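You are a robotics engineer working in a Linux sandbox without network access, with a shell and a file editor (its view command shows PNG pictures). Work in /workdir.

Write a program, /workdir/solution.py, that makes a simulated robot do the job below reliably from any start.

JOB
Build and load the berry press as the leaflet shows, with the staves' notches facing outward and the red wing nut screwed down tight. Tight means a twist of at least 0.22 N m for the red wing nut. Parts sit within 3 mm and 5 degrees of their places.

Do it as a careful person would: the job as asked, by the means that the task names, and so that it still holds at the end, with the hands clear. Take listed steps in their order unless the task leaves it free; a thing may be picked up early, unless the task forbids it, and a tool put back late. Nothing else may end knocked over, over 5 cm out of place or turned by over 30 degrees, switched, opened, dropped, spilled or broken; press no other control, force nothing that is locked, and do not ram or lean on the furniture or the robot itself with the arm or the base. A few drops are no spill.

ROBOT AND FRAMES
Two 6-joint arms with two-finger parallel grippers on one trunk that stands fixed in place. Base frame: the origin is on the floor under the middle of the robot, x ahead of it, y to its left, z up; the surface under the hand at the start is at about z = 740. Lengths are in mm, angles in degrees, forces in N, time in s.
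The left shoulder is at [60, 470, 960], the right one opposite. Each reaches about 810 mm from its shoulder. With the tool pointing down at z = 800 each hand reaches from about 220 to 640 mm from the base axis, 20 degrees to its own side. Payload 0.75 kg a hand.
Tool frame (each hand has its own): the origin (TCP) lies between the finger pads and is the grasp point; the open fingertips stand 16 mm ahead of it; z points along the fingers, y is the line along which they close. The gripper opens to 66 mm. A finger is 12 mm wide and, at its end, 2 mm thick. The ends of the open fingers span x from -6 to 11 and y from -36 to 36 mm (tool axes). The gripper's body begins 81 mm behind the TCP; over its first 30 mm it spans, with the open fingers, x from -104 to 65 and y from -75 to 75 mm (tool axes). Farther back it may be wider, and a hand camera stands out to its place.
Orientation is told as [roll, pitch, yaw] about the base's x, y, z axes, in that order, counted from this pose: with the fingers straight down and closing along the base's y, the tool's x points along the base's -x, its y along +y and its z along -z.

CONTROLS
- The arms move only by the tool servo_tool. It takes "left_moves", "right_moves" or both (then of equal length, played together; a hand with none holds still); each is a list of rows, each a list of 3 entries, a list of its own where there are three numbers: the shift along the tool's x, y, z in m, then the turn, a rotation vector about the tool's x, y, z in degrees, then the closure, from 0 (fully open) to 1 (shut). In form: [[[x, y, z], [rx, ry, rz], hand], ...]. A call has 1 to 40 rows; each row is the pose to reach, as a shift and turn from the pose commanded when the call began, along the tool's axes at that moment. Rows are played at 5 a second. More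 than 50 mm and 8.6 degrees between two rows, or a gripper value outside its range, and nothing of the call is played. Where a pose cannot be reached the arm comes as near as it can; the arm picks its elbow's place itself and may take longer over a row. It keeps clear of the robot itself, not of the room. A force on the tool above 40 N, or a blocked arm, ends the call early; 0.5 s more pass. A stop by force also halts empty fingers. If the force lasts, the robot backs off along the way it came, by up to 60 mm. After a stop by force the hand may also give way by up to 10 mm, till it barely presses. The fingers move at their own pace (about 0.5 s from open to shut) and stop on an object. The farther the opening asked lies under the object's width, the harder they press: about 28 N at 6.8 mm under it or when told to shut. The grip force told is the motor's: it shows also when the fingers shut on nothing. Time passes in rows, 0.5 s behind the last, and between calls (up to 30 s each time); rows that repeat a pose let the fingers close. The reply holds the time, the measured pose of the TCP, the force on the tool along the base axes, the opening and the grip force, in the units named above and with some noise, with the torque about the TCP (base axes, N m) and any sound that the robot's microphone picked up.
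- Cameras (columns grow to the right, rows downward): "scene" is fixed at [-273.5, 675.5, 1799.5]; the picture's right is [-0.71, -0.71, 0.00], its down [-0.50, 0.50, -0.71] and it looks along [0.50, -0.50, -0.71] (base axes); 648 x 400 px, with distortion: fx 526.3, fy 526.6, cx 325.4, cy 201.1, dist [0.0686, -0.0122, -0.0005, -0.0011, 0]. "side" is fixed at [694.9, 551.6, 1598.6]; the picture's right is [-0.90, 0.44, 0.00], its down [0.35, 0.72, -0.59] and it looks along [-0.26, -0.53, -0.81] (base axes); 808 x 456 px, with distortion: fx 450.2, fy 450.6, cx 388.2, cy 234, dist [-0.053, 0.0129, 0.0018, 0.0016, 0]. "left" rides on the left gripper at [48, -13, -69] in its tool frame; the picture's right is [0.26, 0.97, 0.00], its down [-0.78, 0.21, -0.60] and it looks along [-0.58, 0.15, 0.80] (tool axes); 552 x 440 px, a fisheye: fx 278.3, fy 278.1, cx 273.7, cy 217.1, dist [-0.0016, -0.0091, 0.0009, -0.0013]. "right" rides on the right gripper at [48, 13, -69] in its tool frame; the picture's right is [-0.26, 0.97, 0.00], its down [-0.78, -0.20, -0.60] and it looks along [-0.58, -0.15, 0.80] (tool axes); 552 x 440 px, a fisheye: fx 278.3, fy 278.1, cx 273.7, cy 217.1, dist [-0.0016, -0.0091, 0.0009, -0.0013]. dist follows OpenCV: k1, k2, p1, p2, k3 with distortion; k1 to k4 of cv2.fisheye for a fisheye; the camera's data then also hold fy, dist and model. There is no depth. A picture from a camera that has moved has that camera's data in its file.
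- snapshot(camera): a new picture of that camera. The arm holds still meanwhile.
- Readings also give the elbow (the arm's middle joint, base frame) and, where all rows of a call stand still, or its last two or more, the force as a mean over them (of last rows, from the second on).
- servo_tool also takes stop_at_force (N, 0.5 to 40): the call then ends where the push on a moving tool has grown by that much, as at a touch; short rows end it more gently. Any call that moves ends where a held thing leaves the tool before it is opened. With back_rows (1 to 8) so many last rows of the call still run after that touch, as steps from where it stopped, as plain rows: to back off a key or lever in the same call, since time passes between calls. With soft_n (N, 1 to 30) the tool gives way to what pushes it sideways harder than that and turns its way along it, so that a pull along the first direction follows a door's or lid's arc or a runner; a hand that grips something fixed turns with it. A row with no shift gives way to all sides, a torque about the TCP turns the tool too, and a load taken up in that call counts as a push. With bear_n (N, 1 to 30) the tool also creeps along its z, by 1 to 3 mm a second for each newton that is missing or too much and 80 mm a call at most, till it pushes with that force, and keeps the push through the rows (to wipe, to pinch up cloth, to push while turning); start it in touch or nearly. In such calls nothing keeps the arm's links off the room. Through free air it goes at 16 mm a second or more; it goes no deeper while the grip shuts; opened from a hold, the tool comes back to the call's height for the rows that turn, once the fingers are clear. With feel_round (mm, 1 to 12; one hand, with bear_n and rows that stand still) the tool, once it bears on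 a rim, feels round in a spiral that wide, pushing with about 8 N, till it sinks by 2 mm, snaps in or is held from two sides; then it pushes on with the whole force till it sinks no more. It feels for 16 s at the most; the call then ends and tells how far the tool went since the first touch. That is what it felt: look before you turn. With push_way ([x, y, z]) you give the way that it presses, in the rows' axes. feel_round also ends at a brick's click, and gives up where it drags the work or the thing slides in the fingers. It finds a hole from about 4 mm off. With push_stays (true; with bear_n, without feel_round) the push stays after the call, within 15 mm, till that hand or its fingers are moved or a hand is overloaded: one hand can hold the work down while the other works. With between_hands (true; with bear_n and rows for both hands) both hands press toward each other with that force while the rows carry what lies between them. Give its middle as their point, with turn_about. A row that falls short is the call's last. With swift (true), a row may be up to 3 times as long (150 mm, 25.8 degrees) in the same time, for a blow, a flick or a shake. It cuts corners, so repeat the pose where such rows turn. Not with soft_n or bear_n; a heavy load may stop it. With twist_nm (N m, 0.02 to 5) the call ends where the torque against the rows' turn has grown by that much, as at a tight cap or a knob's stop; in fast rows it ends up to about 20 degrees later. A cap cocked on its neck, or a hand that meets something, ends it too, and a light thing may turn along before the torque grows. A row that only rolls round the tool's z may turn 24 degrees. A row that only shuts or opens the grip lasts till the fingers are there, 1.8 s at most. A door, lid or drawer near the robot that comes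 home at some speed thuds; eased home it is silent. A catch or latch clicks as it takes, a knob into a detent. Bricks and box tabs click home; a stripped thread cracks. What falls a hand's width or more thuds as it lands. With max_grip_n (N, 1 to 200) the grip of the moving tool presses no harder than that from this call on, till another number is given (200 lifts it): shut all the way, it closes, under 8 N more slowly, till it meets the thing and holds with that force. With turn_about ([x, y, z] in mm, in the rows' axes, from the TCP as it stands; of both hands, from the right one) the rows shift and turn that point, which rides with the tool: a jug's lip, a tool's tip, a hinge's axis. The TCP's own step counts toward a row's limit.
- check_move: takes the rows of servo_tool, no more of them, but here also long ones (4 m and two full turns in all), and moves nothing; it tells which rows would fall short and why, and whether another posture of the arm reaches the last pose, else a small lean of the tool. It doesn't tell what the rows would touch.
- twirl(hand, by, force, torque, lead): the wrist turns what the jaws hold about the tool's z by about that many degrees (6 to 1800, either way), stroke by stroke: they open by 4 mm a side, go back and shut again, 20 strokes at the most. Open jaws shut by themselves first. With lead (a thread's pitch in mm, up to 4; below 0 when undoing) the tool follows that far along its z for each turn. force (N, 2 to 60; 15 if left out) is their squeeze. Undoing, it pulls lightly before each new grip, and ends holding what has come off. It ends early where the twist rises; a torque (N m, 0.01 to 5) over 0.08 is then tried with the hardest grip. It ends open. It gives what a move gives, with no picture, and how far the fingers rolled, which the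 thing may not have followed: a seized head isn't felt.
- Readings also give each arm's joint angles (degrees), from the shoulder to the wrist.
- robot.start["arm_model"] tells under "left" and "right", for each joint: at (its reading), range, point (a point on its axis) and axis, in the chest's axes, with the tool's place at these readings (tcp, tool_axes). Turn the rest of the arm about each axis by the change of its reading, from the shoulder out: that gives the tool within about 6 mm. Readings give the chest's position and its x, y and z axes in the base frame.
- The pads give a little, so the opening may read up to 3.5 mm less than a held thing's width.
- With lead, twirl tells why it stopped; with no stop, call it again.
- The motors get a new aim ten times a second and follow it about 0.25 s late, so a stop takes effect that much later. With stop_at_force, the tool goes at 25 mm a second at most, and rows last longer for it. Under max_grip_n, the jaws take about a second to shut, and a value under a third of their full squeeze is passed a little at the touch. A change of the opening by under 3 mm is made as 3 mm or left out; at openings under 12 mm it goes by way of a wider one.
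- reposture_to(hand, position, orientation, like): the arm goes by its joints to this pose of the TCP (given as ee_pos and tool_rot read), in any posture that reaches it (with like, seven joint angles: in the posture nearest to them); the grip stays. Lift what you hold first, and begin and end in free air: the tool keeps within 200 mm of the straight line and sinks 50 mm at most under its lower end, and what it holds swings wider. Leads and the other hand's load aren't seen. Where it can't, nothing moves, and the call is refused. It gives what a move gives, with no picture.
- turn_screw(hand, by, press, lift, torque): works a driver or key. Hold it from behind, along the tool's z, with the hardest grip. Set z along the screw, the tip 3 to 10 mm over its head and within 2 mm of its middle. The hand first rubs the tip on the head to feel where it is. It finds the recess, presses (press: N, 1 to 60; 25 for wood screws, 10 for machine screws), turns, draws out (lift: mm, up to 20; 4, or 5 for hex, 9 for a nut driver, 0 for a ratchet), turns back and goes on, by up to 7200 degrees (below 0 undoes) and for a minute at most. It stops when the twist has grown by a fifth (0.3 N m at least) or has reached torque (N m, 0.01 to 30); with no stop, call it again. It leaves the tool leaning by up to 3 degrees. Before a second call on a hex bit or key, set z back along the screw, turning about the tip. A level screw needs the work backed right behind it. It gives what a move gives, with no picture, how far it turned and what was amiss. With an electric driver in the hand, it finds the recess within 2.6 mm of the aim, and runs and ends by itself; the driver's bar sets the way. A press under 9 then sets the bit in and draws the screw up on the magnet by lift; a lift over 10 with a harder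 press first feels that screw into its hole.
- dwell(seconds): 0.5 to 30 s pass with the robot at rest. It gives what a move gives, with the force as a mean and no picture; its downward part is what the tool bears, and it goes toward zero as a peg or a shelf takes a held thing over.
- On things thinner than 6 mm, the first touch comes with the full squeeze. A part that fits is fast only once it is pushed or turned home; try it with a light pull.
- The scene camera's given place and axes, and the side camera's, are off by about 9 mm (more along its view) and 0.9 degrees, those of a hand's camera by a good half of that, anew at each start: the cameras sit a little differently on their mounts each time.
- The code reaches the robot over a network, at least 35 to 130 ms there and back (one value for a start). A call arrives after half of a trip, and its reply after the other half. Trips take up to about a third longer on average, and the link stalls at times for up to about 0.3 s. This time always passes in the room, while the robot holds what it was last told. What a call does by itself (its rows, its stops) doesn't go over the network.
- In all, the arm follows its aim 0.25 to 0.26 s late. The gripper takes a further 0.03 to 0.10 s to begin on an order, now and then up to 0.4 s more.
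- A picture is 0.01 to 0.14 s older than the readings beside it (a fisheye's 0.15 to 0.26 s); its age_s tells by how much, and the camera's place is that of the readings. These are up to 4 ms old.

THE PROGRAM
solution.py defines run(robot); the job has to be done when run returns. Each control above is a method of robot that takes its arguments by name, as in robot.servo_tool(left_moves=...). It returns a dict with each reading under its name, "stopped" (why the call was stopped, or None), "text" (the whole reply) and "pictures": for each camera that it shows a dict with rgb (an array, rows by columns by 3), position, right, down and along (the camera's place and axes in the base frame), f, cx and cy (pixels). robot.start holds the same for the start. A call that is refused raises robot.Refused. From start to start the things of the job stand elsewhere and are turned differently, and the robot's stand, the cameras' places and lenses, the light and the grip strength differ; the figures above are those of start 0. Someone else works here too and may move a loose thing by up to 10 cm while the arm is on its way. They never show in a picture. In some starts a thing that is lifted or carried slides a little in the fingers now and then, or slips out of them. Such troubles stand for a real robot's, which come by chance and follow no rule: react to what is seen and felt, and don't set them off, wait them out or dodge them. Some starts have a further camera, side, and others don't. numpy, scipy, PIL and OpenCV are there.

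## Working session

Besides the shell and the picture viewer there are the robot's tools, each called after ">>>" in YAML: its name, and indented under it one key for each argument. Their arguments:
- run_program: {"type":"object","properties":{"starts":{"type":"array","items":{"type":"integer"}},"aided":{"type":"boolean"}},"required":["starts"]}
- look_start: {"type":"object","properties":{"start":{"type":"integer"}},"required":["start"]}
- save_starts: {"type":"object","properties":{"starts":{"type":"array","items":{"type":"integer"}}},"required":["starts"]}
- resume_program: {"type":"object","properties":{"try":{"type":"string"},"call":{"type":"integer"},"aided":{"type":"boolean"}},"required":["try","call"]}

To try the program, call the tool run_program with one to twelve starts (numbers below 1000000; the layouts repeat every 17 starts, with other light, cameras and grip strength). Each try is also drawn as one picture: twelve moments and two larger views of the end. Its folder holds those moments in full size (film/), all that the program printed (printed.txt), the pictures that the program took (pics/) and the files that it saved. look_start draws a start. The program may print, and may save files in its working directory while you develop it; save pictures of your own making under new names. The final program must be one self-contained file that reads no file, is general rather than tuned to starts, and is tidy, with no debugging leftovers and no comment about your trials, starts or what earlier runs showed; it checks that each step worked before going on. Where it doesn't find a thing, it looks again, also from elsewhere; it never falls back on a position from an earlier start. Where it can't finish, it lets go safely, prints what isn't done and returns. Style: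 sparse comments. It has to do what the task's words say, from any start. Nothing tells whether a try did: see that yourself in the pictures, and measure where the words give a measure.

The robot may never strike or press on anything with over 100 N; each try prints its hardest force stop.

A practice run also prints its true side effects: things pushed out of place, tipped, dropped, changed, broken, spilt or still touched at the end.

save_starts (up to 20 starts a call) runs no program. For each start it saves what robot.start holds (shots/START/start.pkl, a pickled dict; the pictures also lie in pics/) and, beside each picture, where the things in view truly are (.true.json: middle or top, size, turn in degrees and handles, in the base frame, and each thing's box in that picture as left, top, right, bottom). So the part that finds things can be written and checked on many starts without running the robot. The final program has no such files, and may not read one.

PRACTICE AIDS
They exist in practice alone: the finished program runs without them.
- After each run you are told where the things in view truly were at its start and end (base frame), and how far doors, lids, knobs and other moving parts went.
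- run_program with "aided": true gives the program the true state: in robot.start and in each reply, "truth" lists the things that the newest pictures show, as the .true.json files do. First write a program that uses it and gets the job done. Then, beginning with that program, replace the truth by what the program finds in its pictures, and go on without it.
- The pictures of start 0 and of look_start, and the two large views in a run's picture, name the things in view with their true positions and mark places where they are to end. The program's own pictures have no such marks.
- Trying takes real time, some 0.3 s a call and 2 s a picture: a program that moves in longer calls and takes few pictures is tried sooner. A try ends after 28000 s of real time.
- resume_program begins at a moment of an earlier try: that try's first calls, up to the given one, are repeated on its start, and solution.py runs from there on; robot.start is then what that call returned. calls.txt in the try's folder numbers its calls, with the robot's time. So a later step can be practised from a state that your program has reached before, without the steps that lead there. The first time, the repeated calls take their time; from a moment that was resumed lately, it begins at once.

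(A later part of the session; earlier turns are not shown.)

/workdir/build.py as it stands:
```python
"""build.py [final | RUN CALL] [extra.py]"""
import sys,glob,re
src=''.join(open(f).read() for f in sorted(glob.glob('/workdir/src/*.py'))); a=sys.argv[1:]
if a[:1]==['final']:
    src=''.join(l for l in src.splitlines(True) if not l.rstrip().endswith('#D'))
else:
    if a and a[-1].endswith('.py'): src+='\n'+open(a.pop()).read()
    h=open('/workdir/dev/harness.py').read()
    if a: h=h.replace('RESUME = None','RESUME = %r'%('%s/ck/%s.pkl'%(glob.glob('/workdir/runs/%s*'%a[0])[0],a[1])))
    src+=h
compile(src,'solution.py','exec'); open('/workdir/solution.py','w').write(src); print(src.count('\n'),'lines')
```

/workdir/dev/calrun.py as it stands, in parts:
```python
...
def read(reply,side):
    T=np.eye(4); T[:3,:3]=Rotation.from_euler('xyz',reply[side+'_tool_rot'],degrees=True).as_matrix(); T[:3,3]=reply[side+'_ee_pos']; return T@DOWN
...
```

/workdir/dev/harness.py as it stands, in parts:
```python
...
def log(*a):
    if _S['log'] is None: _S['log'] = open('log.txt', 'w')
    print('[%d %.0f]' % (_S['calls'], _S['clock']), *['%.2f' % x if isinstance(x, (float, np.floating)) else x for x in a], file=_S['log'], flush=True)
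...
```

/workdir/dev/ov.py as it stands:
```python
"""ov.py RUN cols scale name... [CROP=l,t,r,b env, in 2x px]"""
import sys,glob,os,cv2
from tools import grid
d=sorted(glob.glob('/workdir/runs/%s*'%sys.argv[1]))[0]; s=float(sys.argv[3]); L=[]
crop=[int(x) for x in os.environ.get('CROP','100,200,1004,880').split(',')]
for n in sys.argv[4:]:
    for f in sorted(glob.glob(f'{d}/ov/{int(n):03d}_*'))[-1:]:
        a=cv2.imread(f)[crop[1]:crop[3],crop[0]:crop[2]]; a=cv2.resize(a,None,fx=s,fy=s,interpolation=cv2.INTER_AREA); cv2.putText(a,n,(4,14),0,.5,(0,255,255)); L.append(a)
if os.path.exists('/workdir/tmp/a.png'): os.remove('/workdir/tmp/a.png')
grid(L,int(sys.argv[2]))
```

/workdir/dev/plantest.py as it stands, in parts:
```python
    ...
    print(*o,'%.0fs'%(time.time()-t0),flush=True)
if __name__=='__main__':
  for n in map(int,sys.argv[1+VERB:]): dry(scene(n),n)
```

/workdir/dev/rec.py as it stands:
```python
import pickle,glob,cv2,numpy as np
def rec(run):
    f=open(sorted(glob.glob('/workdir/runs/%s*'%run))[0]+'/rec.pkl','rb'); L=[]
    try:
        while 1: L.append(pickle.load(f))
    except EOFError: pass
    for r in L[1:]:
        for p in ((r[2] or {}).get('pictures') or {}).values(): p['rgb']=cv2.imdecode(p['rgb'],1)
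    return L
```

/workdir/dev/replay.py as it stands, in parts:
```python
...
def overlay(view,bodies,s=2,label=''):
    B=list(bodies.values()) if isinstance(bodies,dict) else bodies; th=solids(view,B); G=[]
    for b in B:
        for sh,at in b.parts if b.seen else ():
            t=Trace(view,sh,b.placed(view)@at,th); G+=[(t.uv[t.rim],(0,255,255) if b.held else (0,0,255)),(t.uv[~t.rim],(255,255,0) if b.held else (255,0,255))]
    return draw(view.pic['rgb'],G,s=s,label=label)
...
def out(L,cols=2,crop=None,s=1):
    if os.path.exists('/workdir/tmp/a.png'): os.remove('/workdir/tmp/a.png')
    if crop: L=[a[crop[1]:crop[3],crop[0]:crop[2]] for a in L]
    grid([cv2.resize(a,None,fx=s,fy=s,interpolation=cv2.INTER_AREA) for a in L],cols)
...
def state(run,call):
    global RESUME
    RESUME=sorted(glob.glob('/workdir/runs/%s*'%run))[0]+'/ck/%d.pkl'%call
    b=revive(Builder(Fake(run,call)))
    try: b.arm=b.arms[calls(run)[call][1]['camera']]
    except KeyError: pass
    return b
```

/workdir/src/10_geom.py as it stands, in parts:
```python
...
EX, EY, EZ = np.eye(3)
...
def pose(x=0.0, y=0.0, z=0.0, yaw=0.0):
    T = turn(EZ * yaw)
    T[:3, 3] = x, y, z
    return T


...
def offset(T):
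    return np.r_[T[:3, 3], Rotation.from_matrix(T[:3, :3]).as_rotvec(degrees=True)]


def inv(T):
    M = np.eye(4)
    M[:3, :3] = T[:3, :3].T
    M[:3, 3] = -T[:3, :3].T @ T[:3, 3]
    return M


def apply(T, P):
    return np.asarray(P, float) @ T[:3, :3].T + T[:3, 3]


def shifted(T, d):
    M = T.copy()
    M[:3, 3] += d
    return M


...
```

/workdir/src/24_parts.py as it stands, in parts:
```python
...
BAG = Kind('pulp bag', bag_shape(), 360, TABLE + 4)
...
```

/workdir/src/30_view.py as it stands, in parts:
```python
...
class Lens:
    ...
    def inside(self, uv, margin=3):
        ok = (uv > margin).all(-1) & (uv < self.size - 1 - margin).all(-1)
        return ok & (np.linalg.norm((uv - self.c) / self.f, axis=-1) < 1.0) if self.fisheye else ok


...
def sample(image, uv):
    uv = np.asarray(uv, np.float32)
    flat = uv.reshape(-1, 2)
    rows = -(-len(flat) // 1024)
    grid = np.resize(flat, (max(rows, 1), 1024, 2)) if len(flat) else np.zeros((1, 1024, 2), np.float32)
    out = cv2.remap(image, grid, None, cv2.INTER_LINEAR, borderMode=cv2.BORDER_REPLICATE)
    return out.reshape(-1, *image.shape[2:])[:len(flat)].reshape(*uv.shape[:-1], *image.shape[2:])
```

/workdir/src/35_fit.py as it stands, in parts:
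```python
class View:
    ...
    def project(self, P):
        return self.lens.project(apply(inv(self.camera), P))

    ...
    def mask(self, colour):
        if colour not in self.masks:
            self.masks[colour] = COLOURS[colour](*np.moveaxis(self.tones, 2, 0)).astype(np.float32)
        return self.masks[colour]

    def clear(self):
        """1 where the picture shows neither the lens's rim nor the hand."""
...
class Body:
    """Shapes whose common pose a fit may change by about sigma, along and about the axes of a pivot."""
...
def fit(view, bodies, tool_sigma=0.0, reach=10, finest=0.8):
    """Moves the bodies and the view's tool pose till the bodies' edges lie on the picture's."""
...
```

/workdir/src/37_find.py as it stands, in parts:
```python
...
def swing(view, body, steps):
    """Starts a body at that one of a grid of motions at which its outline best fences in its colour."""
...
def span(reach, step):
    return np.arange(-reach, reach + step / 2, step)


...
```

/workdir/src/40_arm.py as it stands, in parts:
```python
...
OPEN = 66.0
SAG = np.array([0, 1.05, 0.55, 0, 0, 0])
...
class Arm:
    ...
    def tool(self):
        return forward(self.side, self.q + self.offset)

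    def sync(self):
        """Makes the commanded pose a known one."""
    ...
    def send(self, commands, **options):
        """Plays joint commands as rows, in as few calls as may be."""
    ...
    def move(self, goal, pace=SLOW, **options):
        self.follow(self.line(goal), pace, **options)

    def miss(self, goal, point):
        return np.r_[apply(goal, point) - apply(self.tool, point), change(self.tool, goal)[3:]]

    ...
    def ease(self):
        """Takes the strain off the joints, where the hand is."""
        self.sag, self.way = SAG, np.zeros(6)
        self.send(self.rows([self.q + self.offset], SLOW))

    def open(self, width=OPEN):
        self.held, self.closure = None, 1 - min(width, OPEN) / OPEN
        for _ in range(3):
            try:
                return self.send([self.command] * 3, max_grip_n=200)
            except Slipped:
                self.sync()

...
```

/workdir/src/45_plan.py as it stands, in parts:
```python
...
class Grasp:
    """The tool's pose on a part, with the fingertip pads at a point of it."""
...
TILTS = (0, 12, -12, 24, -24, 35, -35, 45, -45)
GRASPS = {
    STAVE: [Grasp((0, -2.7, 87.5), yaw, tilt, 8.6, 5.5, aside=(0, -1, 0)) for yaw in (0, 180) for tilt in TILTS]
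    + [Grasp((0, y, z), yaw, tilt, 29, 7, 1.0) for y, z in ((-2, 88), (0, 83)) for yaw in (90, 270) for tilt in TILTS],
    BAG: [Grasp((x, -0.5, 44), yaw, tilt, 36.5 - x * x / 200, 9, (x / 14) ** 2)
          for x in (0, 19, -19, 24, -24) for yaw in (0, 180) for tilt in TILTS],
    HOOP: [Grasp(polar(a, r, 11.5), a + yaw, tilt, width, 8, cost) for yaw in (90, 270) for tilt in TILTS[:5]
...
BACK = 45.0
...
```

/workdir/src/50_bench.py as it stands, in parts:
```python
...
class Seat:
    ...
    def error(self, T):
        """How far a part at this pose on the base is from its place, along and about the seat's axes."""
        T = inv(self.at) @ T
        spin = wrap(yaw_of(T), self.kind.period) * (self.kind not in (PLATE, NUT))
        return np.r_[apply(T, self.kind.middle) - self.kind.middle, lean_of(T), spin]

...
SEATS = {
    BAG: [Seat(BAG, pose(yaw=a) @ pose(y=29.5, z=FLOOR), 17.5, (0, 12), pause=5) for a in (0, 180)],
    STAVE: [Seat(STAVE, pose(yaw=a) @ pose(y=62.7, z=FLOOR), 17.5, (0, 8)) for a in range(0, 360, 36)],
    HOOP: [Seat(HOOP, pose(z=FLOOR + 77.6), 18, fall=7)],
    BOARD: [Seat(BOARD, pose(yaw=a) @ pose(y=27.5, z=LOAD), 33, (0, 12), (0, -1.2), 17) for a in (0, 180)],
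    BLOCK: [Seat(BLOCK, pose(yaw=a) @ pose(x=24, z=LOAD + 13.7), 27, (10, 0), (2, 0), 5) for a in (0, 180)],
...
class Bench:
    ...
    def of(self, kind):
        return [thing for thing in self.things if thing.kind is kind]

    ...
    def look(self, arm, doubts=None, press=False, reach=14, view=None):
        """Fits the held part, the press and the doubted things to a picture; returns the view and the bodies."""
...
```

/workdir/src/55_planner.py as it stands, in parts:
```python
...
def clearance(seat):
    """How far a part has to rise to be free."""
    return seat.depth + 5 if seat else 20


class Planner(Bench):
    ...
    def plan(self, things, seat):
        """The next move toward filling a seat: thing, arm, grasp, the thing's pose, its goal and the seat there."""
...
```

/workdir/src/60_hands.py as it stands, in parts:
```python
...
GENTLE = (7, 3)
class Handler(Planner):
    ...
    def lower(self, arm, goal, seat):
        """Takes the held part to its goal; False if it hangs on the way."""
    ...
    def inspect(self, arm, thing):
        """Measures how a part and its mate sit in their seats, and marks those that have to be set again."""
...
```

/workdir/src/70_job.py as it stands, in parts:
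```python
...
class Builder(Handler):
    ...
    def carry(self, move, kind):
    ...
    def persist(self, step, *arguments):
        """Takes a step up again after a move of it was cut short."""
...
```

View /workdir/tmp/a.png

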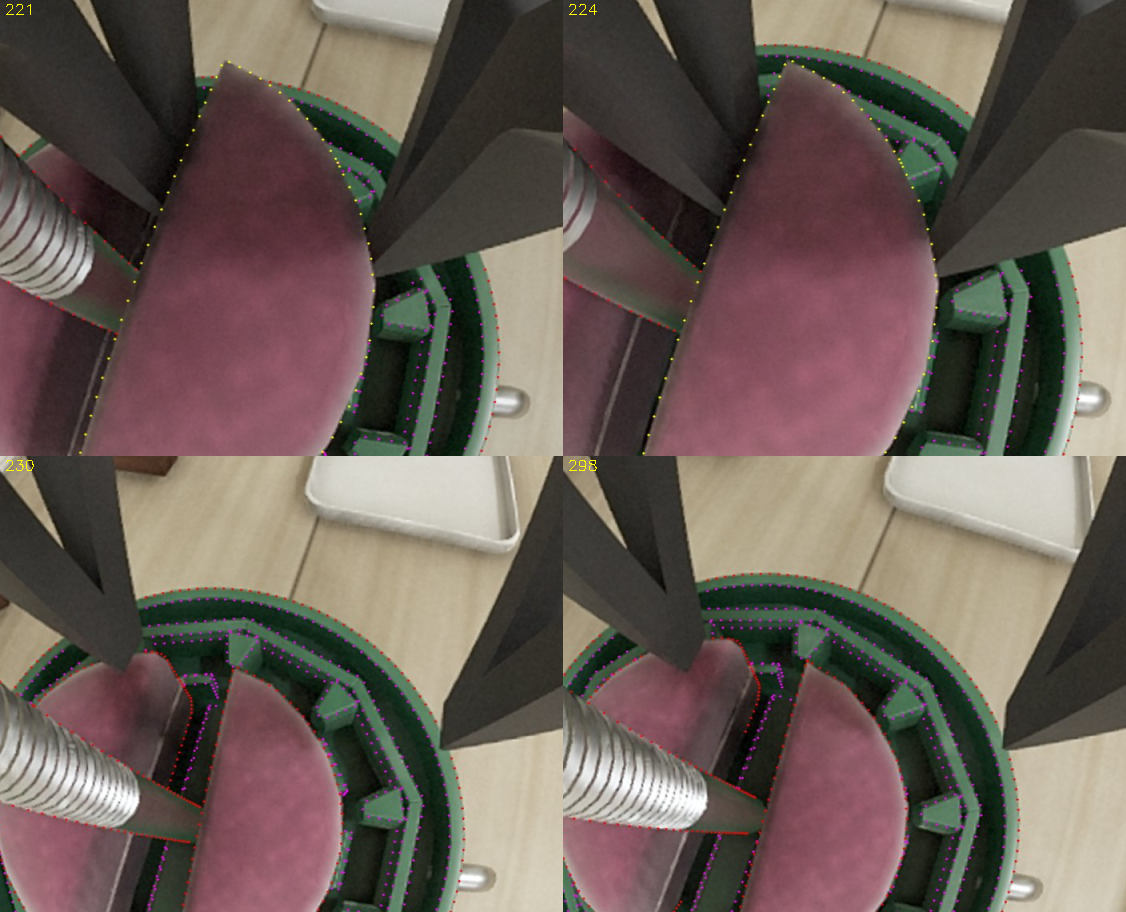

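```bash
cd /workdir; cat > tmp/exp1.py <<'E'
MODE=[0]
def _track(self,arm,tag,thing):
    keep=(arm.grip,)
    B=[t for t in self.of(BAG) if t.seat and t is not arm.held]
    view,bodies=self.look(arm,{t:(2,2,1,1,1,4) for t in B},True,14)
    T=view.tool@arm.grip if arm.held else bodies[thing].T
    log('T',tag,'%.1f'%arm.width,thing.seat.error(inv(self.base)@T),'%.2f'%bodies[thing].score,*[('|',t.seat.error(inv(self.base)@bodies[t].T)[[0,1,4]].round(1).tolist()) for t in B if t is not thing],arm.force)
    arm.grip=keep[0]
def _put(self,arm,goal,seat):
    thing=arm.held
    if not seat or thing.kind is not BAG: return _put0(self,arm,goal,seat)
    if not self.lower(arm,goal,seat):
        arm.sag = SAG
        arm.move(shifted(arm.tool, (arm.miss(goal @ inv(arm.grip), arm.grip[:3, 3])[2] + clearance(seat) + 5) * EZ), GENTLE); return False
    thing.T,thing.seat=goal,seat
    _track(self,arm,'down%d'%MODE[0],thing)
    arm.ease()
    if MODE[0]==0: arm.open(arm.grasp.opening+2)
    else:
        arm.held,arm.closure=None,1-(arm.width+5)/OPEN
        try: arm.send([arm.command]*3)
        except Slipped: arm.sync()
    _track(self,arm,'open ',thing)
    arm.move(arm.tool@pose(z=-BACK),(10,3) if MODE[0]==0 else (5,2),rest=0)
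    arm.open()
    _track(self,arm,'back ',thing)
    self.inspect(arm,thing); thing.amiss=False
    for t in self.things: t.amiss=False
    return True
_put0=Builder.put; Builder.put=_put
def _build(self):
    self.persist(self.survey); self.persist(self.draw_base); self.persist(self.fill,SEATS[BAG])
    for k in range(8):
        MODE[0]=k//2%2
        if k==4:
            GRASPS[BAG][:]=[Grasp((x, -0.5, 50), yaw, tilt, 36.5 - x * x / 200, 8, (x / 14) ** 2) for x in (0, 19, -19, 24, -24) for yaw in (0, 180) for tilt in TILTS]; log('T SHALLOW')
        t=self.of(BAG)[k%2]
        if t.seat: self.carry(self.plan([t],t.seat),BAG)
        self.persist(self.fill,SEATS[BAG])
Builder.build=_build
E
python3 build.py tmp/exp1.py
```

```text
1986 lines
```

>>> run_program:
  starts: [25,27,17]

```text
start 25: the program ran to its end; ended at 1051 s after 731 calls; force stops 14, the hardest at 50 N; side effects: none; picture: runs/023_start25/film.png
truly, at the start (base frame, mm): press base middle [456.0, 134.0, 848.0], turned -88.0 degrees; oak stave middle [557.0, 459.0, 795.0], turned -95.0 degrees; oak stave middle [554.0, 415.0, 795.0], turned -95.0 degrees; oak stave middle [550.0, 371.0, 795.0], turned -95.0 degrees; oak stave middle [547.0, 327.0, 795.0], turned -95.0 degrees; oak stave middle [543.0, 284.0, 795.0], turned -95.0 degrees; oak stave middle [617.0, 454.0, 795.0], turned -95.0 degrees; oak stave middle [614.0, 410.0, 795.0], turned -95.0 degrees; oak stave middle [610.0, 366.0, 795.0], turned -95.0 degrees; oak stave middle [607.0, 323.0, 795.0], turned -95.0 degrees; oak stave middle [603.0, 279.0, 795.0], turned -95.0 degrees; green hoop middle [415.0, 388.0, 748.0], turned -87.0 degrees; pulp bag middle [421.0, -117.0, 775.0], turned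 -87.0 degrees; half board middle [359.0, -314.0, 760.0], turned -92.0 degrees; press block middle [594.0, -76.0, 758.0], turned 89.0 degrees; pulp bag middle [351.0, -121.0, 775.0], turned 93.0 degrees
truly, at the end (base frame, mm): press base middle [433.0, 152.0, 848.0], turned -87.0 degrees; oak stave middle [558.0, 458.0, 795.0], turned -94.0 degrees; oak stave middle [555.0, 414.0, 795.0], turned -94.0 degrees; oak stave middle [552.0, 370.0, 795.0], turned -94.0 degrees; oak stave middle [558.0, 325.0, 796.0], turned -94.0 degrees; oak stave middle [547.0, 282.0, 795.0], turned -94.0 degrees; oak stave middle [618.0, 454.0, 795.0], turned -94.0 degrees; oak stave middle [615.0, 410.0, 795.0], turned -94.0 degrees; oak stave middle [612.0, 366.0, 795.0], turned -93.0 degrees; oak stave middle [610.0, 322.0, 795.0], turned -93.0 degrees; oak stave middle [607.0, 278.0, 795.0], turned -93.0 degrees; green hoop middle [414.0, 388.0, 748.0], turned -86.0 degrees; pulp bag middle [451.0, 107.0, 828.0], turned -140.0 degrees; half board middle [359.0, -314.0, 760.0], turned -92.0 degrees; press block middle [594.0, -76.0, 758.0], turned 89.0 degrees; pulp bag middle [446.0, 345.0, 769.0], turned 24.0 degrees
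Not finished: the pulp bag could not be put down

start 27: the program ran to its end; ended at 511 s after 366 calls; force stops 6, the hardest at 40 N; side effects: none; picture: runs/023_start27/film.png
truly, at the start (base frame, mm): press base middle [415.0, -19.0, 848.0], turned -96.0 degrees; oak stave middle [541.0, 371.0, 795.0], turned -110.0 degrees; oak stave middle [526.0, 329.0, 795.0], turned -110.0 degrees; oak stave middle [511.0, 288.0, 795.0], turned -110.0 degrees; oak stave middle [497.0, 247.0, 795.0], turned -110.0 degrees; oak stave middle [482.0, 205.0, 795.0], turned -110.0 degrees; oak stave middle [598.0, 351.0, 795.0], turned -110.0 degrees; oak stave middle [583.0, 309.0, 795.0], turned -110.0 degrees; oak stave middle [568.0, 268.0, 795.0], turned -110.0 degrees; oak stave middle [553.0, 226.0, 795.0], turned -110.0 degrees; oak stave middle [538.0, 185.0, 795.0], turned -110.0 degrees; green hoop middle [361.0, 201.0, 748.0], turned -89.0 degrees; pulp bag middle [404.0, -219.0, 775.0], turned -92.0 degrees; half board middle [505.0, -501.0, 760.0], turned 159.0 degrees; press block middle [628.0, -226.0, 758.0], turned -2.0 degrees; pulp bag middle [334.0, -216.0, 775.0], turned 88.0 degrees
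truly, at the end (base frame, mm): press base middle [336.0, 81.0, 848.0], turned -97.0 degrees; oak stave middle [541.0, 371.0, 795.0], turned -110.0 degrees; oak stave middle [526.0, 329.0, 795.0], turned -110.0 degrees; oak stave middle [511.0, 288.0, 795.0], turned -110.0 degrees; oak stave middle [497.0, 247.0, 795.0], turned -110.0 degrees; oak stave middle [482.0, 205.0, 795.0], turned -110.0 degrees; oak stave middle [598.0, 351.0, 795.0], turned -110.0 degrees; oak stave middle [583.0, 309.0, 795.0], turned -110.0 degrees; oak stave middle [568.0, 268.0, 795.0], turned -110.0 degrees; oak stave middle [553.0, 226.0, 795.0], turned -110.0 degrees; oak stave middle [538.0, 185.0, 795.0], turned -110.0 degrees; green hoop middle [356.0, 319.0, 748.0], turned 1.0 degrees; pulp bag middle [385.0, 95.0, 837.0], turned -67.0 degrees; half board middle [505.0, -501.0, 760.0], turned 159.0 degrees; press block middle [628.0, -226.0, 758.0], turned -2.0 degrees; pulp bag middle [359.0, 36.0, 831.0], turned -145.0 degrees
Not finished: no way was found to move the pulp bag

start 17: the program ran to its end; ended at 580 s after 394 calls; force stops 0; side effects: none; picture: runs/023_start17/film.png
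truly, at the start (base frame, mm): press base middle [372.0, 18.0, 848.0], turned -84.0 degrees; oak stave middle [458.0, 373.0, 795.0], turned -63.0 degrees; oak stave middle [479.0, 334.0, 795.0], turned -63.0 degrees; oak stave middle [499.0, 295.0, 795.0], turned -63.0 degrees; oak stave middle [519.0, 255.0, 795.0], turned -63.0 degrees; oak stave middle [539.0, 216.0, 795.0], turned -63.0 degrees; oak stave middle [512.0, 400.0, 795.0], turned -63.0 degrees; oak stave middle [532.0, 361.0, 795.0], turned -63.0 degrees; oak stave middle [552.0, 322.0, 795.0], turned -63.0 degrees; oak stave middle [572.0, 283.0, 795.0], turned -63.0 degrees; oak stave middle [592.0, 244.0, 795.0], turned -63.0 degrees; green hoop middle [291.0, 272.0, 748.0], turned -82.0 degrees; pulp bag middle [336.0, -188.0, 775.0], turned -89.0 degrees; half board middle [301.0, -461.0, 760.0], turned -73.0 degrees; press block middle [383.0, -319.0, 758.0], turned 79.0 degrees; pulp bag middle [266.0, -189.0, 775.0], turned 91.0 degrees
truly, at the end (base frame, mm): press base middle [322.0, 65.0, 848.0], turned -84.0 degrees; oak stave middle [458.0, 373.0, 795.0], turned -63.0 degrees; oak stave middle [479.0, 334.0, 795.0], turned -63.0 degrees; oak stave middle [499.0, 295.0, 795.0], turned -63.0 degrees; oak stave middle [519.0, 255.0, 795.0], turned -63.0 degrees; oak stave middle [539.0, 216.0, 795.0], turned -63.0 degrees; oak stave middle [512.0, 400.0, 795.0], turned -63.0 degrees; oak stave middle [532.0, 361.0, 795.0], turned -63.0 degrees; oak stave middle [552.0, 322.0, 795.0], turned -63.0 degrees; oak stave middle [572.0, 283.0, 795.0], turned -63.0 degrees; oak stave middle [592.0, 244.0, 795.0], turned -63.0 degrees; green hoop middle [291.0, 272.0, 748.0], turned -82.0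 degrees; pulp bag middle [303.0, 65.0, 821.0], turned 93.0 degrees; half board middle [301.0, -461.0, 760.0], turned -73.0 degrees; press block middle [383.0, -319.0, 758.0], turned 79.0 degrees; pulp bag middle [359.0, 67.0, 821.0], turned -84.0 degrees
```

```bash
cd /workdir; for r in 17 25 27; do echo == $r; W=105 ./lg 023_start$r '\] T |move|STOP|RECOV|LOST|sunk to 0' | sed -E 's/ [0-9]+\]/]/; s/move (l|r)[a-z]* ([0-9]+) (lean [0-9]+).*/move \1 \2 \3/; s/stopped in //; s/; the comm.*//' | tr -d "(',)" | head -$([ $r = 17 ] && echo 56 || echo 34); done
```

```text
== 17
[47] move r 21 lean 24
[71] sunk to 0.50 [-0.5 -1.7 -1 -0.8 0.1 0] [1.6 2.4 3.5]
[76] T down0 35.8 [-1 0.1 0.8 1 0.1] 0.69 [2.6 6.8 -1.3]
[79] T open 45.8 [2.1 -1.5 -1.3 0.2 1.3] 0.67 [2.1 3.1 -0.3]
[82] T back 65.8 [2.8 -0.7 -0.2 0.9 1.4] 0.75 [2.2 4.4 1.5]
[83] move r 9 lean 0
[98] move l 82 lean 12
[118] sunk to 0.50 [0 0.6 0.3 -0.4 0 0] [1.2 -5.3 5]
[119] T down0 33.1 [-0.8 0.2 -0.3 1.8 0] 0.50 | [2.2 -0.2 2.2] [1.2 -5.3 5]
[122] T open 45.1 [-0.1 -0.7 0 0.1 -2.9] 0.42 | [2.5 -0.2 1.7] [4.8 -6.9 0]
[125] T back 66.0 [1.3 -0.4 -1 0.1 -5.1] 0.70 | [1.9 -0.5 1.9] [-2.7 4.8 -0.6]
[126] move r 21 lean 25
[146] sunk to 0.50 [0.5 -0.6 0.6 -0.7 -0.3 -0.1] [2.6 2.8 4.6]
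[147] T down0 36.0 [-0.4 -0.2 -0.6 1 0.1] 0.71 | [-0.2 -0.3 -6.3] [2.6 2.8 4.6]
[150] T open 46.1 [0.3 -0.8 -1.2 0.3 0.8] 0.67 | [-0.1 -0.1 -6.3] [2.6 4 1.1]
[153] T back 66.0 [1.3 -0.2 0.4 0.7 0.9] 0.74 | [1.5 0.1 -4.4] [2.3 3.9 1]
[154] move l 82 lean 14
[176] sunk to 0.50 [-0.2 0.2 -0.4 0.4 0.9 -0.2] [-0.8 1 2.7]
[177] T down0 33.8 [-0.2 -0.3 0.9 1.3 0.1] 0.56 | [0.9 -0.0 1.9] [-0.8 1 2.7]
[180] T open 44.9 [-1.3 -0.5 -0.8 0.1 -2.9] 0.63 | [1.0 -0.1 2.3] [3.6 -5.6 0.2]
[183] T back 65.8 [-1.1 -0.5 -0.7 0.3 -2.7] 0.79 | [0.4 -0.2 1.4] [-4.2 6.1 -0.4]
[184] move r 21 lean 24
[214] sunk to 0.50 [0.6 -1.1 -1.1 -0.8 -0.5 -0.2] [2 2.8 2.8]
[217] T down1 36.0 [0.1 0.3 1 2.5 0.4] 0.74 | [-1.4 0.3 -2.8] [-3.9 -5.8 -3.3]
[220] T open 40.8 [1.6 0.2 -1.1 0.1 0.6] 0.76 | [-1.3 0.5 -2.9] [1.5 2 0.4]
[223] T back 66.0 [2.5 1 0.4 0.9 0.7] 0.76 | [-0.8 0.3 -2.5] [1.6 2.1 0.3]
[224] move l 82 lean 14
[247] sunk to 0.50 [0.7 -0.1 -0.3 -0.3 -0.1 0] [-4.5 9.9 2.8]
[248] T down1 33.6 [-0.1 0.4 0.5 0.2 0.2] 0.61 | [2.0 1.3 1.8] [-4.5 9.9 2.8]
[251] T open 38.6 [1.1 -1.5 -0.8 0.1 -4.3] 0.59 | [2.1 1.1 2.0] [-4 7.2 -2]
[254] T back 65.8 [1.1 -1.4 -0.6 0.3 -4.2] 0.77 | [1.9 1.0 1.2] [0.2 -0.1 -0.5]
[255] T SHALLOW
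[255] move r 57 lean 23
[273] sunk to 0.50 [-0.3 -0.3 -0.6 0.3 0 -0.1] [1.6 1.4 2.8]
[274] T down0 34.6 [-0.6 0.2 0.7 0.2 0.2] 0.73 | [-0.0 -0.8 -6.2] [1.6 1.4 2.8]
[277] T open 43.4 [0.1 -3.5 -0.9 0.7 0] 0.58 | [-0.2 -0.6 -5.7] [-2.3 -3.1 -0.2]
[280] T back 65.5 [0 -3 -0.3 0.6 -0.2] 0.67 | [1.7 -0.5 -4.6] [2.8 2.9 1.7]
[281] move l 82 lean 13
[313] sunk to 0.50 [-0.5 0.1 -1.8 0.6 0.4 0.2] [-0.2 -0.1 2.2]
[314] T down0 33.8 [-0.2 -0.8 1.4 0.8 -0.5] 0.53 | [-0.3 -1.7 1.2] [-0.2 -0.1 2.2]
[317] T open 43.7 [1.5 -2.6 0.2 0.3 -1.6] 0.50 | [-0.3 -1.8 1.3] [0.7 -1.7 -1.5]
[320] T back 65.8 [2.2 -1.6 0.2 0.3 -3.7] 0.68 | [-0.1 -2.6 0.7] [1.5 -2.2 0.6]
[321] move r 57 lean 23
[347] sunk to 0.50 [-0.4 -1.3 -1.3 -0.3 -0.3 0.4] [-2.4 -1.3 2.8]
[352] T down1 34.8 [0.5 -0.2 0.9 0.6 0] 0.74 | [0.9 -1.8 -5.4] [-5.2 -6.9 -1.9]
[355] T open 39.6 [2.3 -1.1 -1.4 0.2 -0.1] 0.64 | [0.9 -1.8 -5.6] [1 1.8 1.1]
[358] T back 65.8 [3.2 -0.4 0.2 1 -0.3] 0.74 | [2.9 -1.0 -4.4] [3.7 5.8 0.6]
[359] move l 82 lean 13
[385] sunk to 0.50 [-0.2 -0.2 -1 0 0.3 -0.2] [0.4 -1.1 2.3]
[386] T down1 33.6 [-0.2 -0.2 0.9 0.6 0.4] 0.58 | [2.4 -0.2 0.6] [0.4 -1.1 2.3]
[389] T open 38.4 [0.5 -2.7 0.2 0.2 -1.8] 0.48 | [2.5 0.3 0.2] [-2.1 4.5 -0.6]
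[392] T back 65.5 [1.5 -2 -0.4 0.4 -3.4] 0.72 | [2.0 -0.1 0.7] [3.2 -5.5 1.8]
== 25
[45] move l 78 lean 35
[72] sunk to 0.50 [-0.2 1.4 -0.5 0.2 1.9 -0.6] [3.5 -2.3 -2.7]
[78] T down0 35.2 [2.2 -1.6 -0.9 1.2 0.5] 0.62 [-0.9 -2 -1.7]
[81] T open 45.3 [-1 -2.7 -0.7 0.4 -1.9] 0.59 [0 0.6 -1]
[84] T back 66.0 [-1.5 -2.7 -0.8 0.4 -1.2] 0.66 [9.6 -3.6 -4.7]
[85] move l 59 lean 35
[102] sunk to 0.50 [-0.4 0.1 -0.7 -0.6 -0.4 0.1] [-0.1 0.1 1.9]
[103] T down0 35.9 [-0.4 -0.4 1.1 0.8 -0.1] 0.76 | [-1.9 -1.7 -2.5] [-0.1 0.1 1.9]
[106] T open 44.9 [-3.9 -0.7 -1.7 0.5 1.9] 0.77 | [-0.9 -0.4 -1.2] [-1.7 1 -1.5]
[109] T back 65.8 [-0.7 -0.6 -0.8 0.3 1.5] 0.58 | [-0.6 -0.7 -0.2] [7.8 -2.1 -3.7]
[110] move l 82 lean 13
[127] sunk to 0.50 [-0.1 -0.5 -0.6 0.2 0.4 0.1] [1.1 -1 2.8]
[128] T down0 34.5 [0.4 -0.3 1.2 0.9 -0.4] 0.64 | [0.8 -0.4 -2.7] [1.1 -1 2.8]
[131] T open 44.4 [-0.1 1.8 -1.2 0.2 -0.7] 0.79 | [0.7 -0.4 -2.3] [-2 1.9 -1.4]
[134] T back 65.6 [0.5 1.6 -1 0.3 -0.8] 0.87 | [-0.0 0.1 -2.8] [5 -5.6 -3.3]
[135] move l 82 lean 12
[159] sunk to 0.50 [0.4 0.7 -0.2 0.9 -0.4 -0.1] [-4 2.8 0.8]
[160] T down0 33.9 [0.4 -0.4 0.2 0.9 0.1] 0.64 | [1.7 1.3 -0.6] [-4 2.8 0.8]
[163] T open 44.9 [-0.7 -1 -1 0.2 -1.5] 0.66 | [1.6 1.7 -0.3] [-0.6 0.4 -1.7]
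[166] T back 65.8 [-0.2 -1.2 -1 0.3 -1.4] 0.87 | [0.4 2.6 -0.7] [8.5 -5.8 -2.8]
[167] move l 82 lean 14
[183] sunk to 0.50 [-1.1 0 -2.4 0.3 1 -0.2] [-0.1 -0.1 5.6]
[185] T down1 32.8 [0.8 -0.1 3 1.3 -0.5] 0.66 | [-0.5 0.4 -0.3] [-4.2 5.3 -2.3]
[188] T open 37.6 [-2 1.3 -1.2 0.1 3.9] 0.77 | [-0.5 0.4 -0.1] [-1.9 2.5 -1.7]
[191] T back 65.8 [-1.3 1.2 -1 0 4.1] 0.87 | [-0.5 0.1 -0.1] [1.7 -1.4 -4.9]
[192] move l 84 lean 25
[216] sunk to 0.50 [-0.1 1.3 -2.1 0.4 0 -0.1] [0.5 0.3 3.3]
[221] T down1 34.8 [1 -0.8 1.6 0.1 -0.1] 0.70 | [-0.9 1.8 3.6] [-0.7 -0.9 -0.9]
[224] T open 39.6 [-1.1 1 -0.9 0.4 -0.6] 0.82 | [-1.0 1.7 3.7] [2.6 -0.1 -1.4]
[227] T back 65.8 [-1.9 1.3 -0.1 0.2 -0.3] 0.82 | [-3.0 2.1 3.3] [8.3 -4 -3.5]
[228] T SHALLOW
[228] move l 48 lean 25
[245] sunk to 0.50 [0.8 1.1 1.1 1.3 0.5 0.3] [4.1 -5.1 4.2]
[248] T down0 35.9 [-0.1 0.3 -0.7 0.4 -0.2] 0.75 | [-1.9 2.4 0.9] [-1.1 1 -2.5]
== 27
[30] move l 25 lean 0
[72] STOPPED row 3 left hand: the force on the tool passed its limit at 40 N the readin
[74] STOPPED row 4 left hand: the force on the tool passed its limit at 40 N the readin
[77] STOPPED row 2 left hand: the force on the tool passed its limit at 40 N the readin
[79] STOPPED row 1 left hand: the force on the tool passed its limit at 40 N the readin
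[84] move r 21 lean 24
[112] sunk to 0.50 [1.8 0.6 1.8 0.7 -0.7 -0.1] [-1.8 -3 1.2]
[114] T down0 35.9 [-0.5 -0.5 -1.3 1 0.1] 0.66 [-4.2 -5 -1.3]
[117] T open 46.0 [-1.5 1.5 -1.7 0.4 0.5] 0.63 [-2.6 -4.1 -0.8]
[120] T back 66.0 [-1.2 1.3 0.7 0.2 1.9] 0.73 [0.9 0.6 -0.1]
[121] move r 42 lean 35
[169] sunk to 0.50 [-1.4 -4 -5.3 0.8 0.8 -1.4] [-1 -0.9 7.1]
[202] sunk to 0.50 [-2.5 -3 -6.5 -2.8 -0.4 1] [-1.7 -1.7 10]
[231] sunk to 0.50 [-0.7 -0.9 -2.7 -1.8 -0.3 0.1] [0.1 -0.1 2.6]
[234] T down0 36.4 [-1 1.1 4.4 2.1 0.3] 0.46 | [-2.0 0.8 0.7] [13.1 20.5 -8.1]
[237] T open 45.5 [-1.3 1.5 -1.6 0.3 1.6] 0.52 | [-1.7 0.5 1.3] [-3 -2.8 -0.6]
[240] T back 66.0 [-2.6 1.7 -0.9 0.1 1.8] 0.56 | [-1.2 1.3 0.5] [-1.3 -2.4 0.9]
[241] move l 84 lean 24
[252] STOPPED row 5 left hand: the held thing left the tool
[252] RECOVER pulp bag held dropped [379.2 109.7 989.5] 0.00
[256] LOST pulp bag [379.5 77 744]
[276] move l 84 lean 24
[306] STOPPED row 5 left hand: the force on the tool passed its limit at 40 N the readi
[306] RECOVER pulp bag held [379.1 97 879.3] 34.30
[320] STOPPED row 5 left hand: the force on the tool passed its limit at 40 N the readi
[320] RECOVER pulp bag held [379.7 97.5 877.9] 34.10
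[355] sunk to 0.50 [-2.2 -2.2 -3.4 1.1 -0.5 0.2] [-1.1 5.7 15.7]
[358] T down0 33.3 [-1.8 0.5 2 1.4 0.1] 0.32 [-3.9 5.3 1.7]
[361] T open 44.2 [0.7 0.3 0 0.2 0] 0.29 [-1.6 1.4 -2.4]
[364] T back 66.0 [-0.3 -0.2 -0.2 0.1 -0.3] 0.19 [4.6 -2.7 -5.2]
```

```bash
cd /workdir/dev; CROP=200,230,904,800 python3 ov.py 023_start17 3 0.6 248 251 254 217 220 223; python3 cl.py 023_start17 246 251 | cut -c1-150
```

```text
246 snap left
247 381 l servo 5 rows to 0 -1 15 | 1 1 -0 | 1.00  -> 306.7 39.9 844.7 | -4 13 -88 F -4 10 3 T -0.15 -0.07 0.01 w 33.6 16.0 
248 snap left
249 382 l servo 1 rows to -0 0 -8 | -0 -1 0 | 1.00  -> 307.0 39.5 844.9 | -4 12 -88 F -0 3 -1 T 0.17 0.03 -0.02 w 33.6 15.8 
250 384 l servo 3 rows to 0 0 0 | 0 0 0 | 0.42  -> 307.2 39.4 845.0 | -3 12 -88 F -4 7 -2 T -0.25 -0.04 0.00 w 38.6 0.1 
251 snap left
```

View /workdir/tmp/a.png

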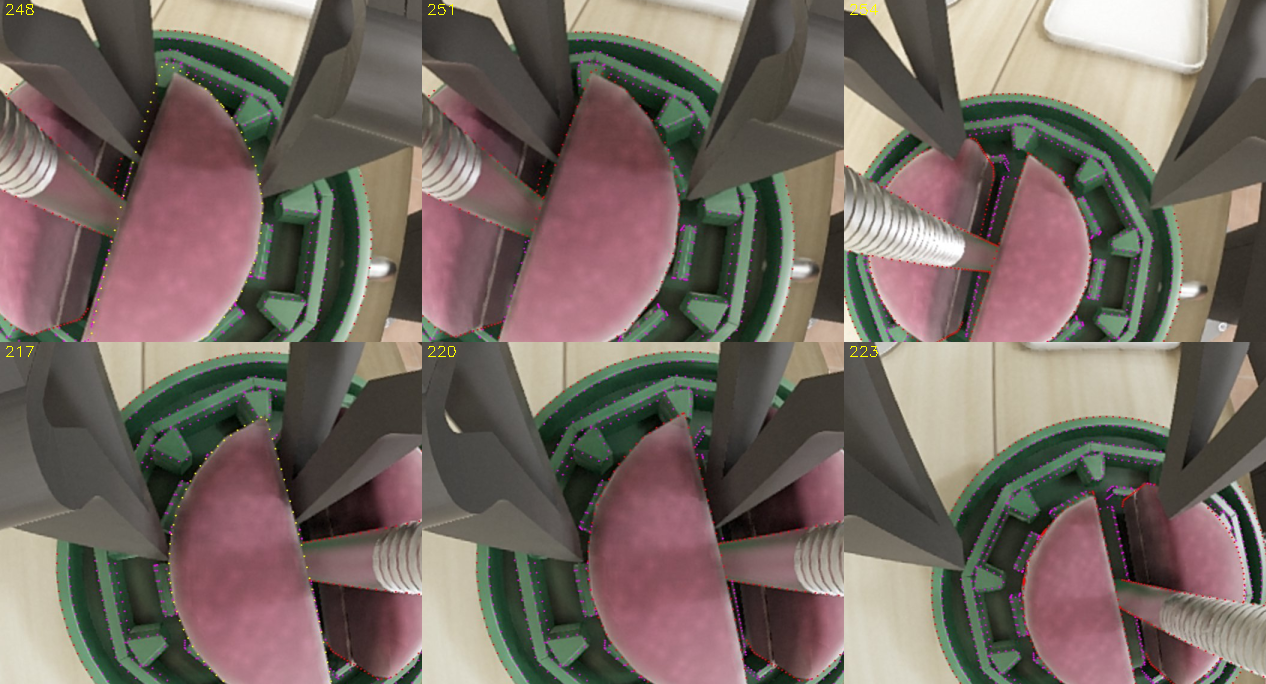

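```bash
cd /workdir/dev; cat > g1.py <<'E'
from replay import *
import replay,re
replay.log=lambda *a:0
def chains(run,last=9999):
    L=open(glob.glob('/workdir/runs/%s*/log.txt'%run)[0]).read().split('\n'); out=[]; cur=[]
    for l in L:
        m=re.match(r'\[(\d+) \d+\] (\w+) ?(\w*)',l)
        if not m or int(m[1])>last: continue
        if m[2]=='gripped': cur=[]
        if m[2]=='grip' and (not cur or cur[-1]!=int(m[1])): cur.append(int(m[1]))
        if m[2]=='T' and m[3]=='open': op=int(m[1])
        if m[2]=='T' and m[3]=='back': out.append((run,cur,op,int(m[1])))
    return out
CH=chains('023_start17')+chains('023_start25',230)+chains('023_start27',240)
def old(arm,view):
    body = Body(arm.held.kind.parts, arm.grip, (2.5, 0.7, 2.5, 1.5, 5, 2.5), held=True, pivot=pose(4, 0, 8))
    swing(view, body, [span(6, 2), [0], span(6, 2), span(2, 2), span(12, 1.5), [0]]); fit(view, [body], reach=6); return body
def new(arm,view,sig=(2.5,1,2.5,1.5,5,5),reach=6):
    piv=arm.grip.copy(); piv[:3,3]=4,0,8
    body = Body(arm.held.kind.parts, arm.grip, sig, held=True, pivot=piv)
    swing(view, body, [span(6, 2), [0], span(6, 3), [0], span(12, 2), span(9,1.5)]); fit(view, [body], reach=reach); return body
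def test(f,ch):
    run,cur,op,back=ch; b=state(run,cur[0]); g=b.arm.grip; sc=[]
    for c in (cur[0],cur[1],cur[-2],cur[-1]):
        b=state(run,c); b.arm.grip=g; v=b.arm.view(); body=f(b.arm,v); g=body.T; sc.append(body.score)
    b.arm.grip=g; t=b.arm.held; b.feel_grip=lambda arm,view: Body(t.kind.parts,g,held=True)
    view,bodies=b.look(b.arm,{},True,14); e=t.seat.error(inv(b.base)@view.tool@g)
    return e,sc,view,bodies,offset(inv(inv(b.arm.grasp.T) if 0 else state(run,cur[0]).arm.grip)@g)
def free(ch):
    run,cur,op,back=ch; t0=state(run,cur[-1]); i=t0.things.index(t0.arm.held); b=state(run,back); t=b.things[i]
    view,bodies=b.look(b.arm,{t:(3,3,.1,.1,.1,5)},True,14); return t.seat.error(inv(b.base)@bodies[t].T)
if __name__=='__main__':
  for ch in CH:
    f=free(ch); o=[ch[0][-2:],ch[1][-1],f[[0,1,4]]]
    for m in (old,new):
        e,sc,_,_,d=test(m,ch); o+=['|',(e-f)[[0,1,2,4]],'%.2f'%sc[-1]]
    print(*o,d[3:],flush=True)
E
time python3 g1.py
```

```text
17 76 [ 2.9 -1.1  1.3] | [-3.9  1.2  0.8 -1.2] 0.69 | [-3.9  1.3  0.8 -1.2] 0.69 [ 0.2  4.4 -1.5]
17 119 [ 1.4 -0.3 -5.1] | [-2.2  0.5 -0.2  5.1] 0.51 | [-2.1  0.6 -0.3  4.8] 0.51 [-0.4 -2.1  0.5]
17 147 [ 1.3 -0.4  0.9] | [-1.6  0.2 -0.6 -0.7] 0.71 | [-1.6  0.3 -0.6 -0.7] 0.72 [-0.4  2.  -0.7]
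17 177 [-1.1 -0.6 -2.7] | [1.1 0.7 0.8 2.5] 0.58 | [2.1 0.9 1.8 0.8] 0.66 [-1.3 -1.3 -1. ]
17 217 [2.3 0.5 0.6] | [-2.2 -0.1  1.   0.2] 0.75 | [-2.3  0.   1.   0.1] 0.75 [-0.5  3.9 -1.2]
17 248 [ 1.1 -1.6 -4.2] | [-1.1  2.   0.5  4.2] 0.61 | [-0.5  2.1  1.2  3.7] 0.57 [-0.8 -0.8  3.2]Traceback (most recent call last):
  File "/workdir/dev/g1.py", line 34, in <module>
    f=free(ch); o=[ch[0][-2:],ch[1][-1],f[[0,1,4]]]
  File "/workdir/dev/g1.py", line 30, in free
    run,cur,op,back=ch; t0=state(run,cur[-1]); i=t0.things.index(t0.arm.held); b=state(run,back); t=b.things[i]
                           ~~~~~^^^^^^^^^^^^^
  File "/workdir/dev/replay.py", line 28, in state
    b=revive(Builder(Fake(run,call)))
  File "<string>", line 47, in revive
EOFError: Ran out of input

real	0m5.942s
user	0m7.311s
sys	0m0.443s
```

```bash
cd /workdir/dev; cat > t2.py <<'E'
from g1 import *
L=[]
for ch in (CH[1],CH[5]):
    run,cur,op,back=ch; g=state(run,cur[0]).arm.grip
    for c in (cur[0],cur[-1]):
        b=state(run,c); b.arm.grip=g; v=b.arm.view(); body=new(b.arm,v); g=body.T
        L.append(overlay(v,[body],2,str(c)))
    m=(v.mask('berry')*255).astype(np.uint8); L.append(cv2.resize(cv2.cvtColor(m[::-1,::-1],cv2.COLOR_GRAY2BGR),None,fx=2,fy=2))
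out(L,3,(220,230,760,880),0.75)
E
python3 t2.py
```

```text
(no output)
```

View /workdir/tmp/a.png

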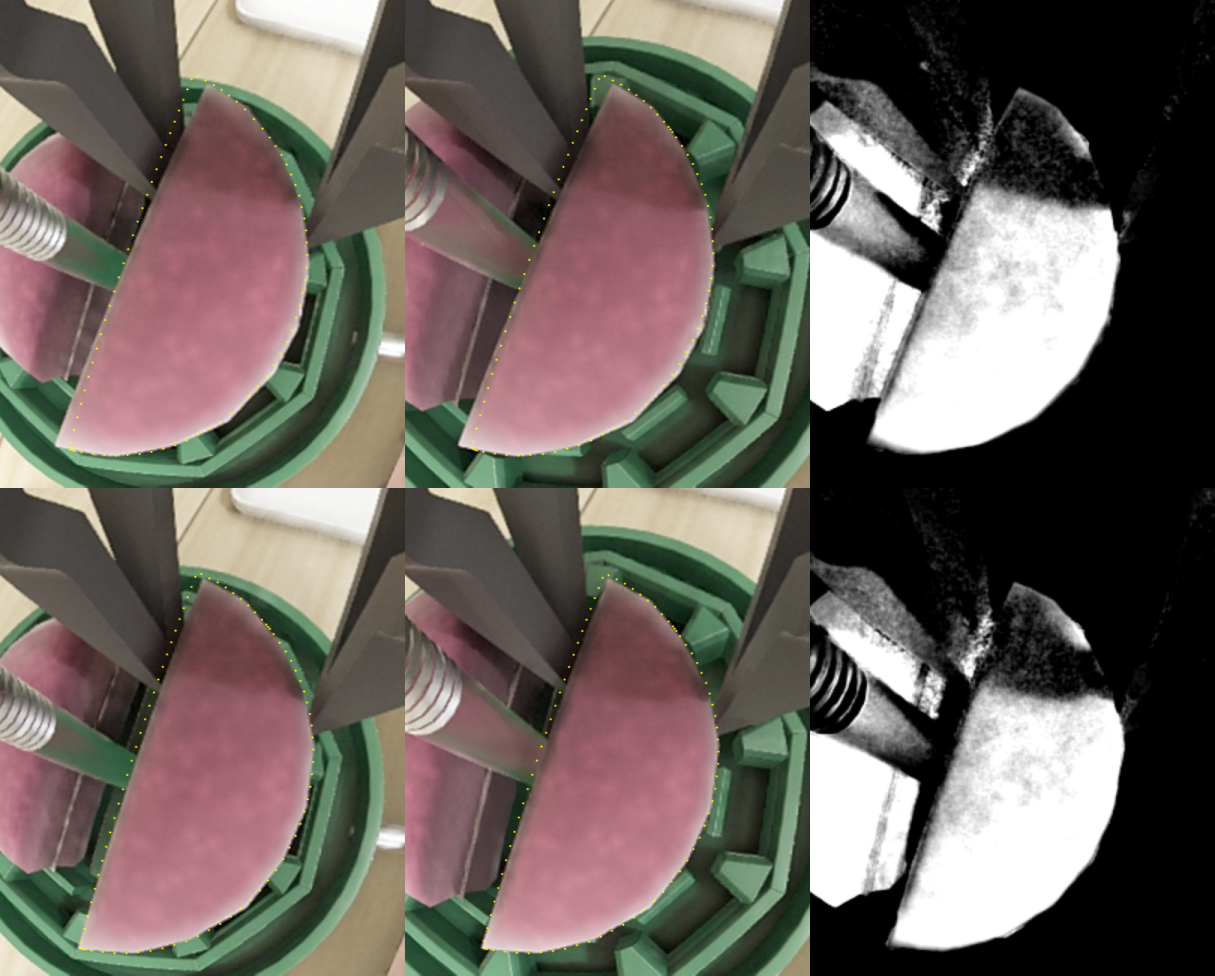

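```bash
cd /workdir/dev; cat > t2.py <<'E'
from replay import *
import replay,re
replay.log=lambda *a:0
import matplotlib
E
cat > t2.py <<'E'
from replay import *
import replay,re
replay.log=lambda *a:0
P=[]
for run in ('022_start17','022_start19','022_start20','022_start25','022_start27','022_start33','019_start7','018_start9','018_start10','018_start11','018_start12','018_start14','018_start15'):
    L=open(glob.glob('/workdir/runs/%s*/log.txt'%run)[0]).read().split('\n'); on=False; cs=[]
    for l in L:
        m=re.match(r'\[(\d+) \d+\] (\w+) ?(\w*)',l)
        if not m: continue
        if m[2]=='plan': on=m[3]=='pulp'
        if m[2]=='grip' and on: cs.append(int(m[1]))
    A=[];F=[]
    for c in cs[:12:2]:
        try: b=state(run,c)
        except Exception as e: continue
        v=b.arm.view(); T=v.tool@b.arm.grip
        G=np.array([(x,y-29.5,59) for x in range(-40,41,2) for y in range(17,44,2) if np.hypot(x,y)<41]); X=apply(T,G); uv=v.project(X)
        ok=v.lens.inside(uv)&(sample(v.clear(),uv)>.9); A.append(sample(v.tones,uv[ok]))
        F.append(v.tones[(v.clear()<.5)&v.lens.inside(np.dstack(np.meshgrid(*map(np.arange,v.lens.size))),0)][::20])
    A=np.vstack(A);F=np.vstack(F); F=F[F[:,0]<-.6]; f=lambda x:' '.join('%5.2f'%v for v in np.percentile(x,[2,50,98]))
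    print(run[-7:],'L',f(A[:,0]),'R',f(A[:,1]),'B',f(A[:,2]),'| fing R',f(F[:,1]),'B',f(F[:,2]))
E
python3 t2.py
```

```text
start17 L -1.03 -0.63 -0.20 R  0.29  0.52  0.60 B  0.23  0.29  0.32 | fing R -0.24 -0.00  0.12 B -0.11  0.07  0.14
start19 L -0.95 -0.49 -0.13 R  0.11  0.46  0.59 B  0.23  0.32  0.39 | fing R -0.10 -0.02  0.18 B -0.06  0.12  0.22
start20 L -1.45 -0.71 -0.19 R -0.51  0.52  0.62 B -0.18  0.30  0.34 | fing R -0.24 -0.01  0.11 B -0.11  0.07  0.17
start25 L -1.22 -0.46 -0.01 R  0.07  0.31  0.56 B  0.19  0.26  0.41 | fing R -0.19 -0.03  0.14 B -0.04  0.12  0.22
start27 L -1.15 -0.65  0.08 R -0.00  0.46  0.59 B  0.15  0.27  0.33 | fing R -0.11 -0.04  0.25 B -0.03  0.07  0.20
start33 L -1.08 -0.58 -0.14 R  0.31  0.50  0.59 B  0.27  0.36  0.41 | fing R -0.24 -0.05  0.15 B -0.06  0.14  0.24Traceback (most recent call last):
  File "/workdir/dev/t2.py", line 20, in <module>
    A=np.vstack(A);F=np.vstack(F); F=F[F[:,0]<-.6]; f=lambda x:' '.join('%5.2f'%v for v in np.percentile(x,[2,50,98]))
    return _nx.concatenate(arrs, 0, dtype=dtype, casting=casting)
           ~~~~~~~~~~~~~~~^^^^^^^^^^^^^^^^^^^^^^^^^^^^^^^^^^^^^^^
ValueError: need at least one array to concatenate
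```

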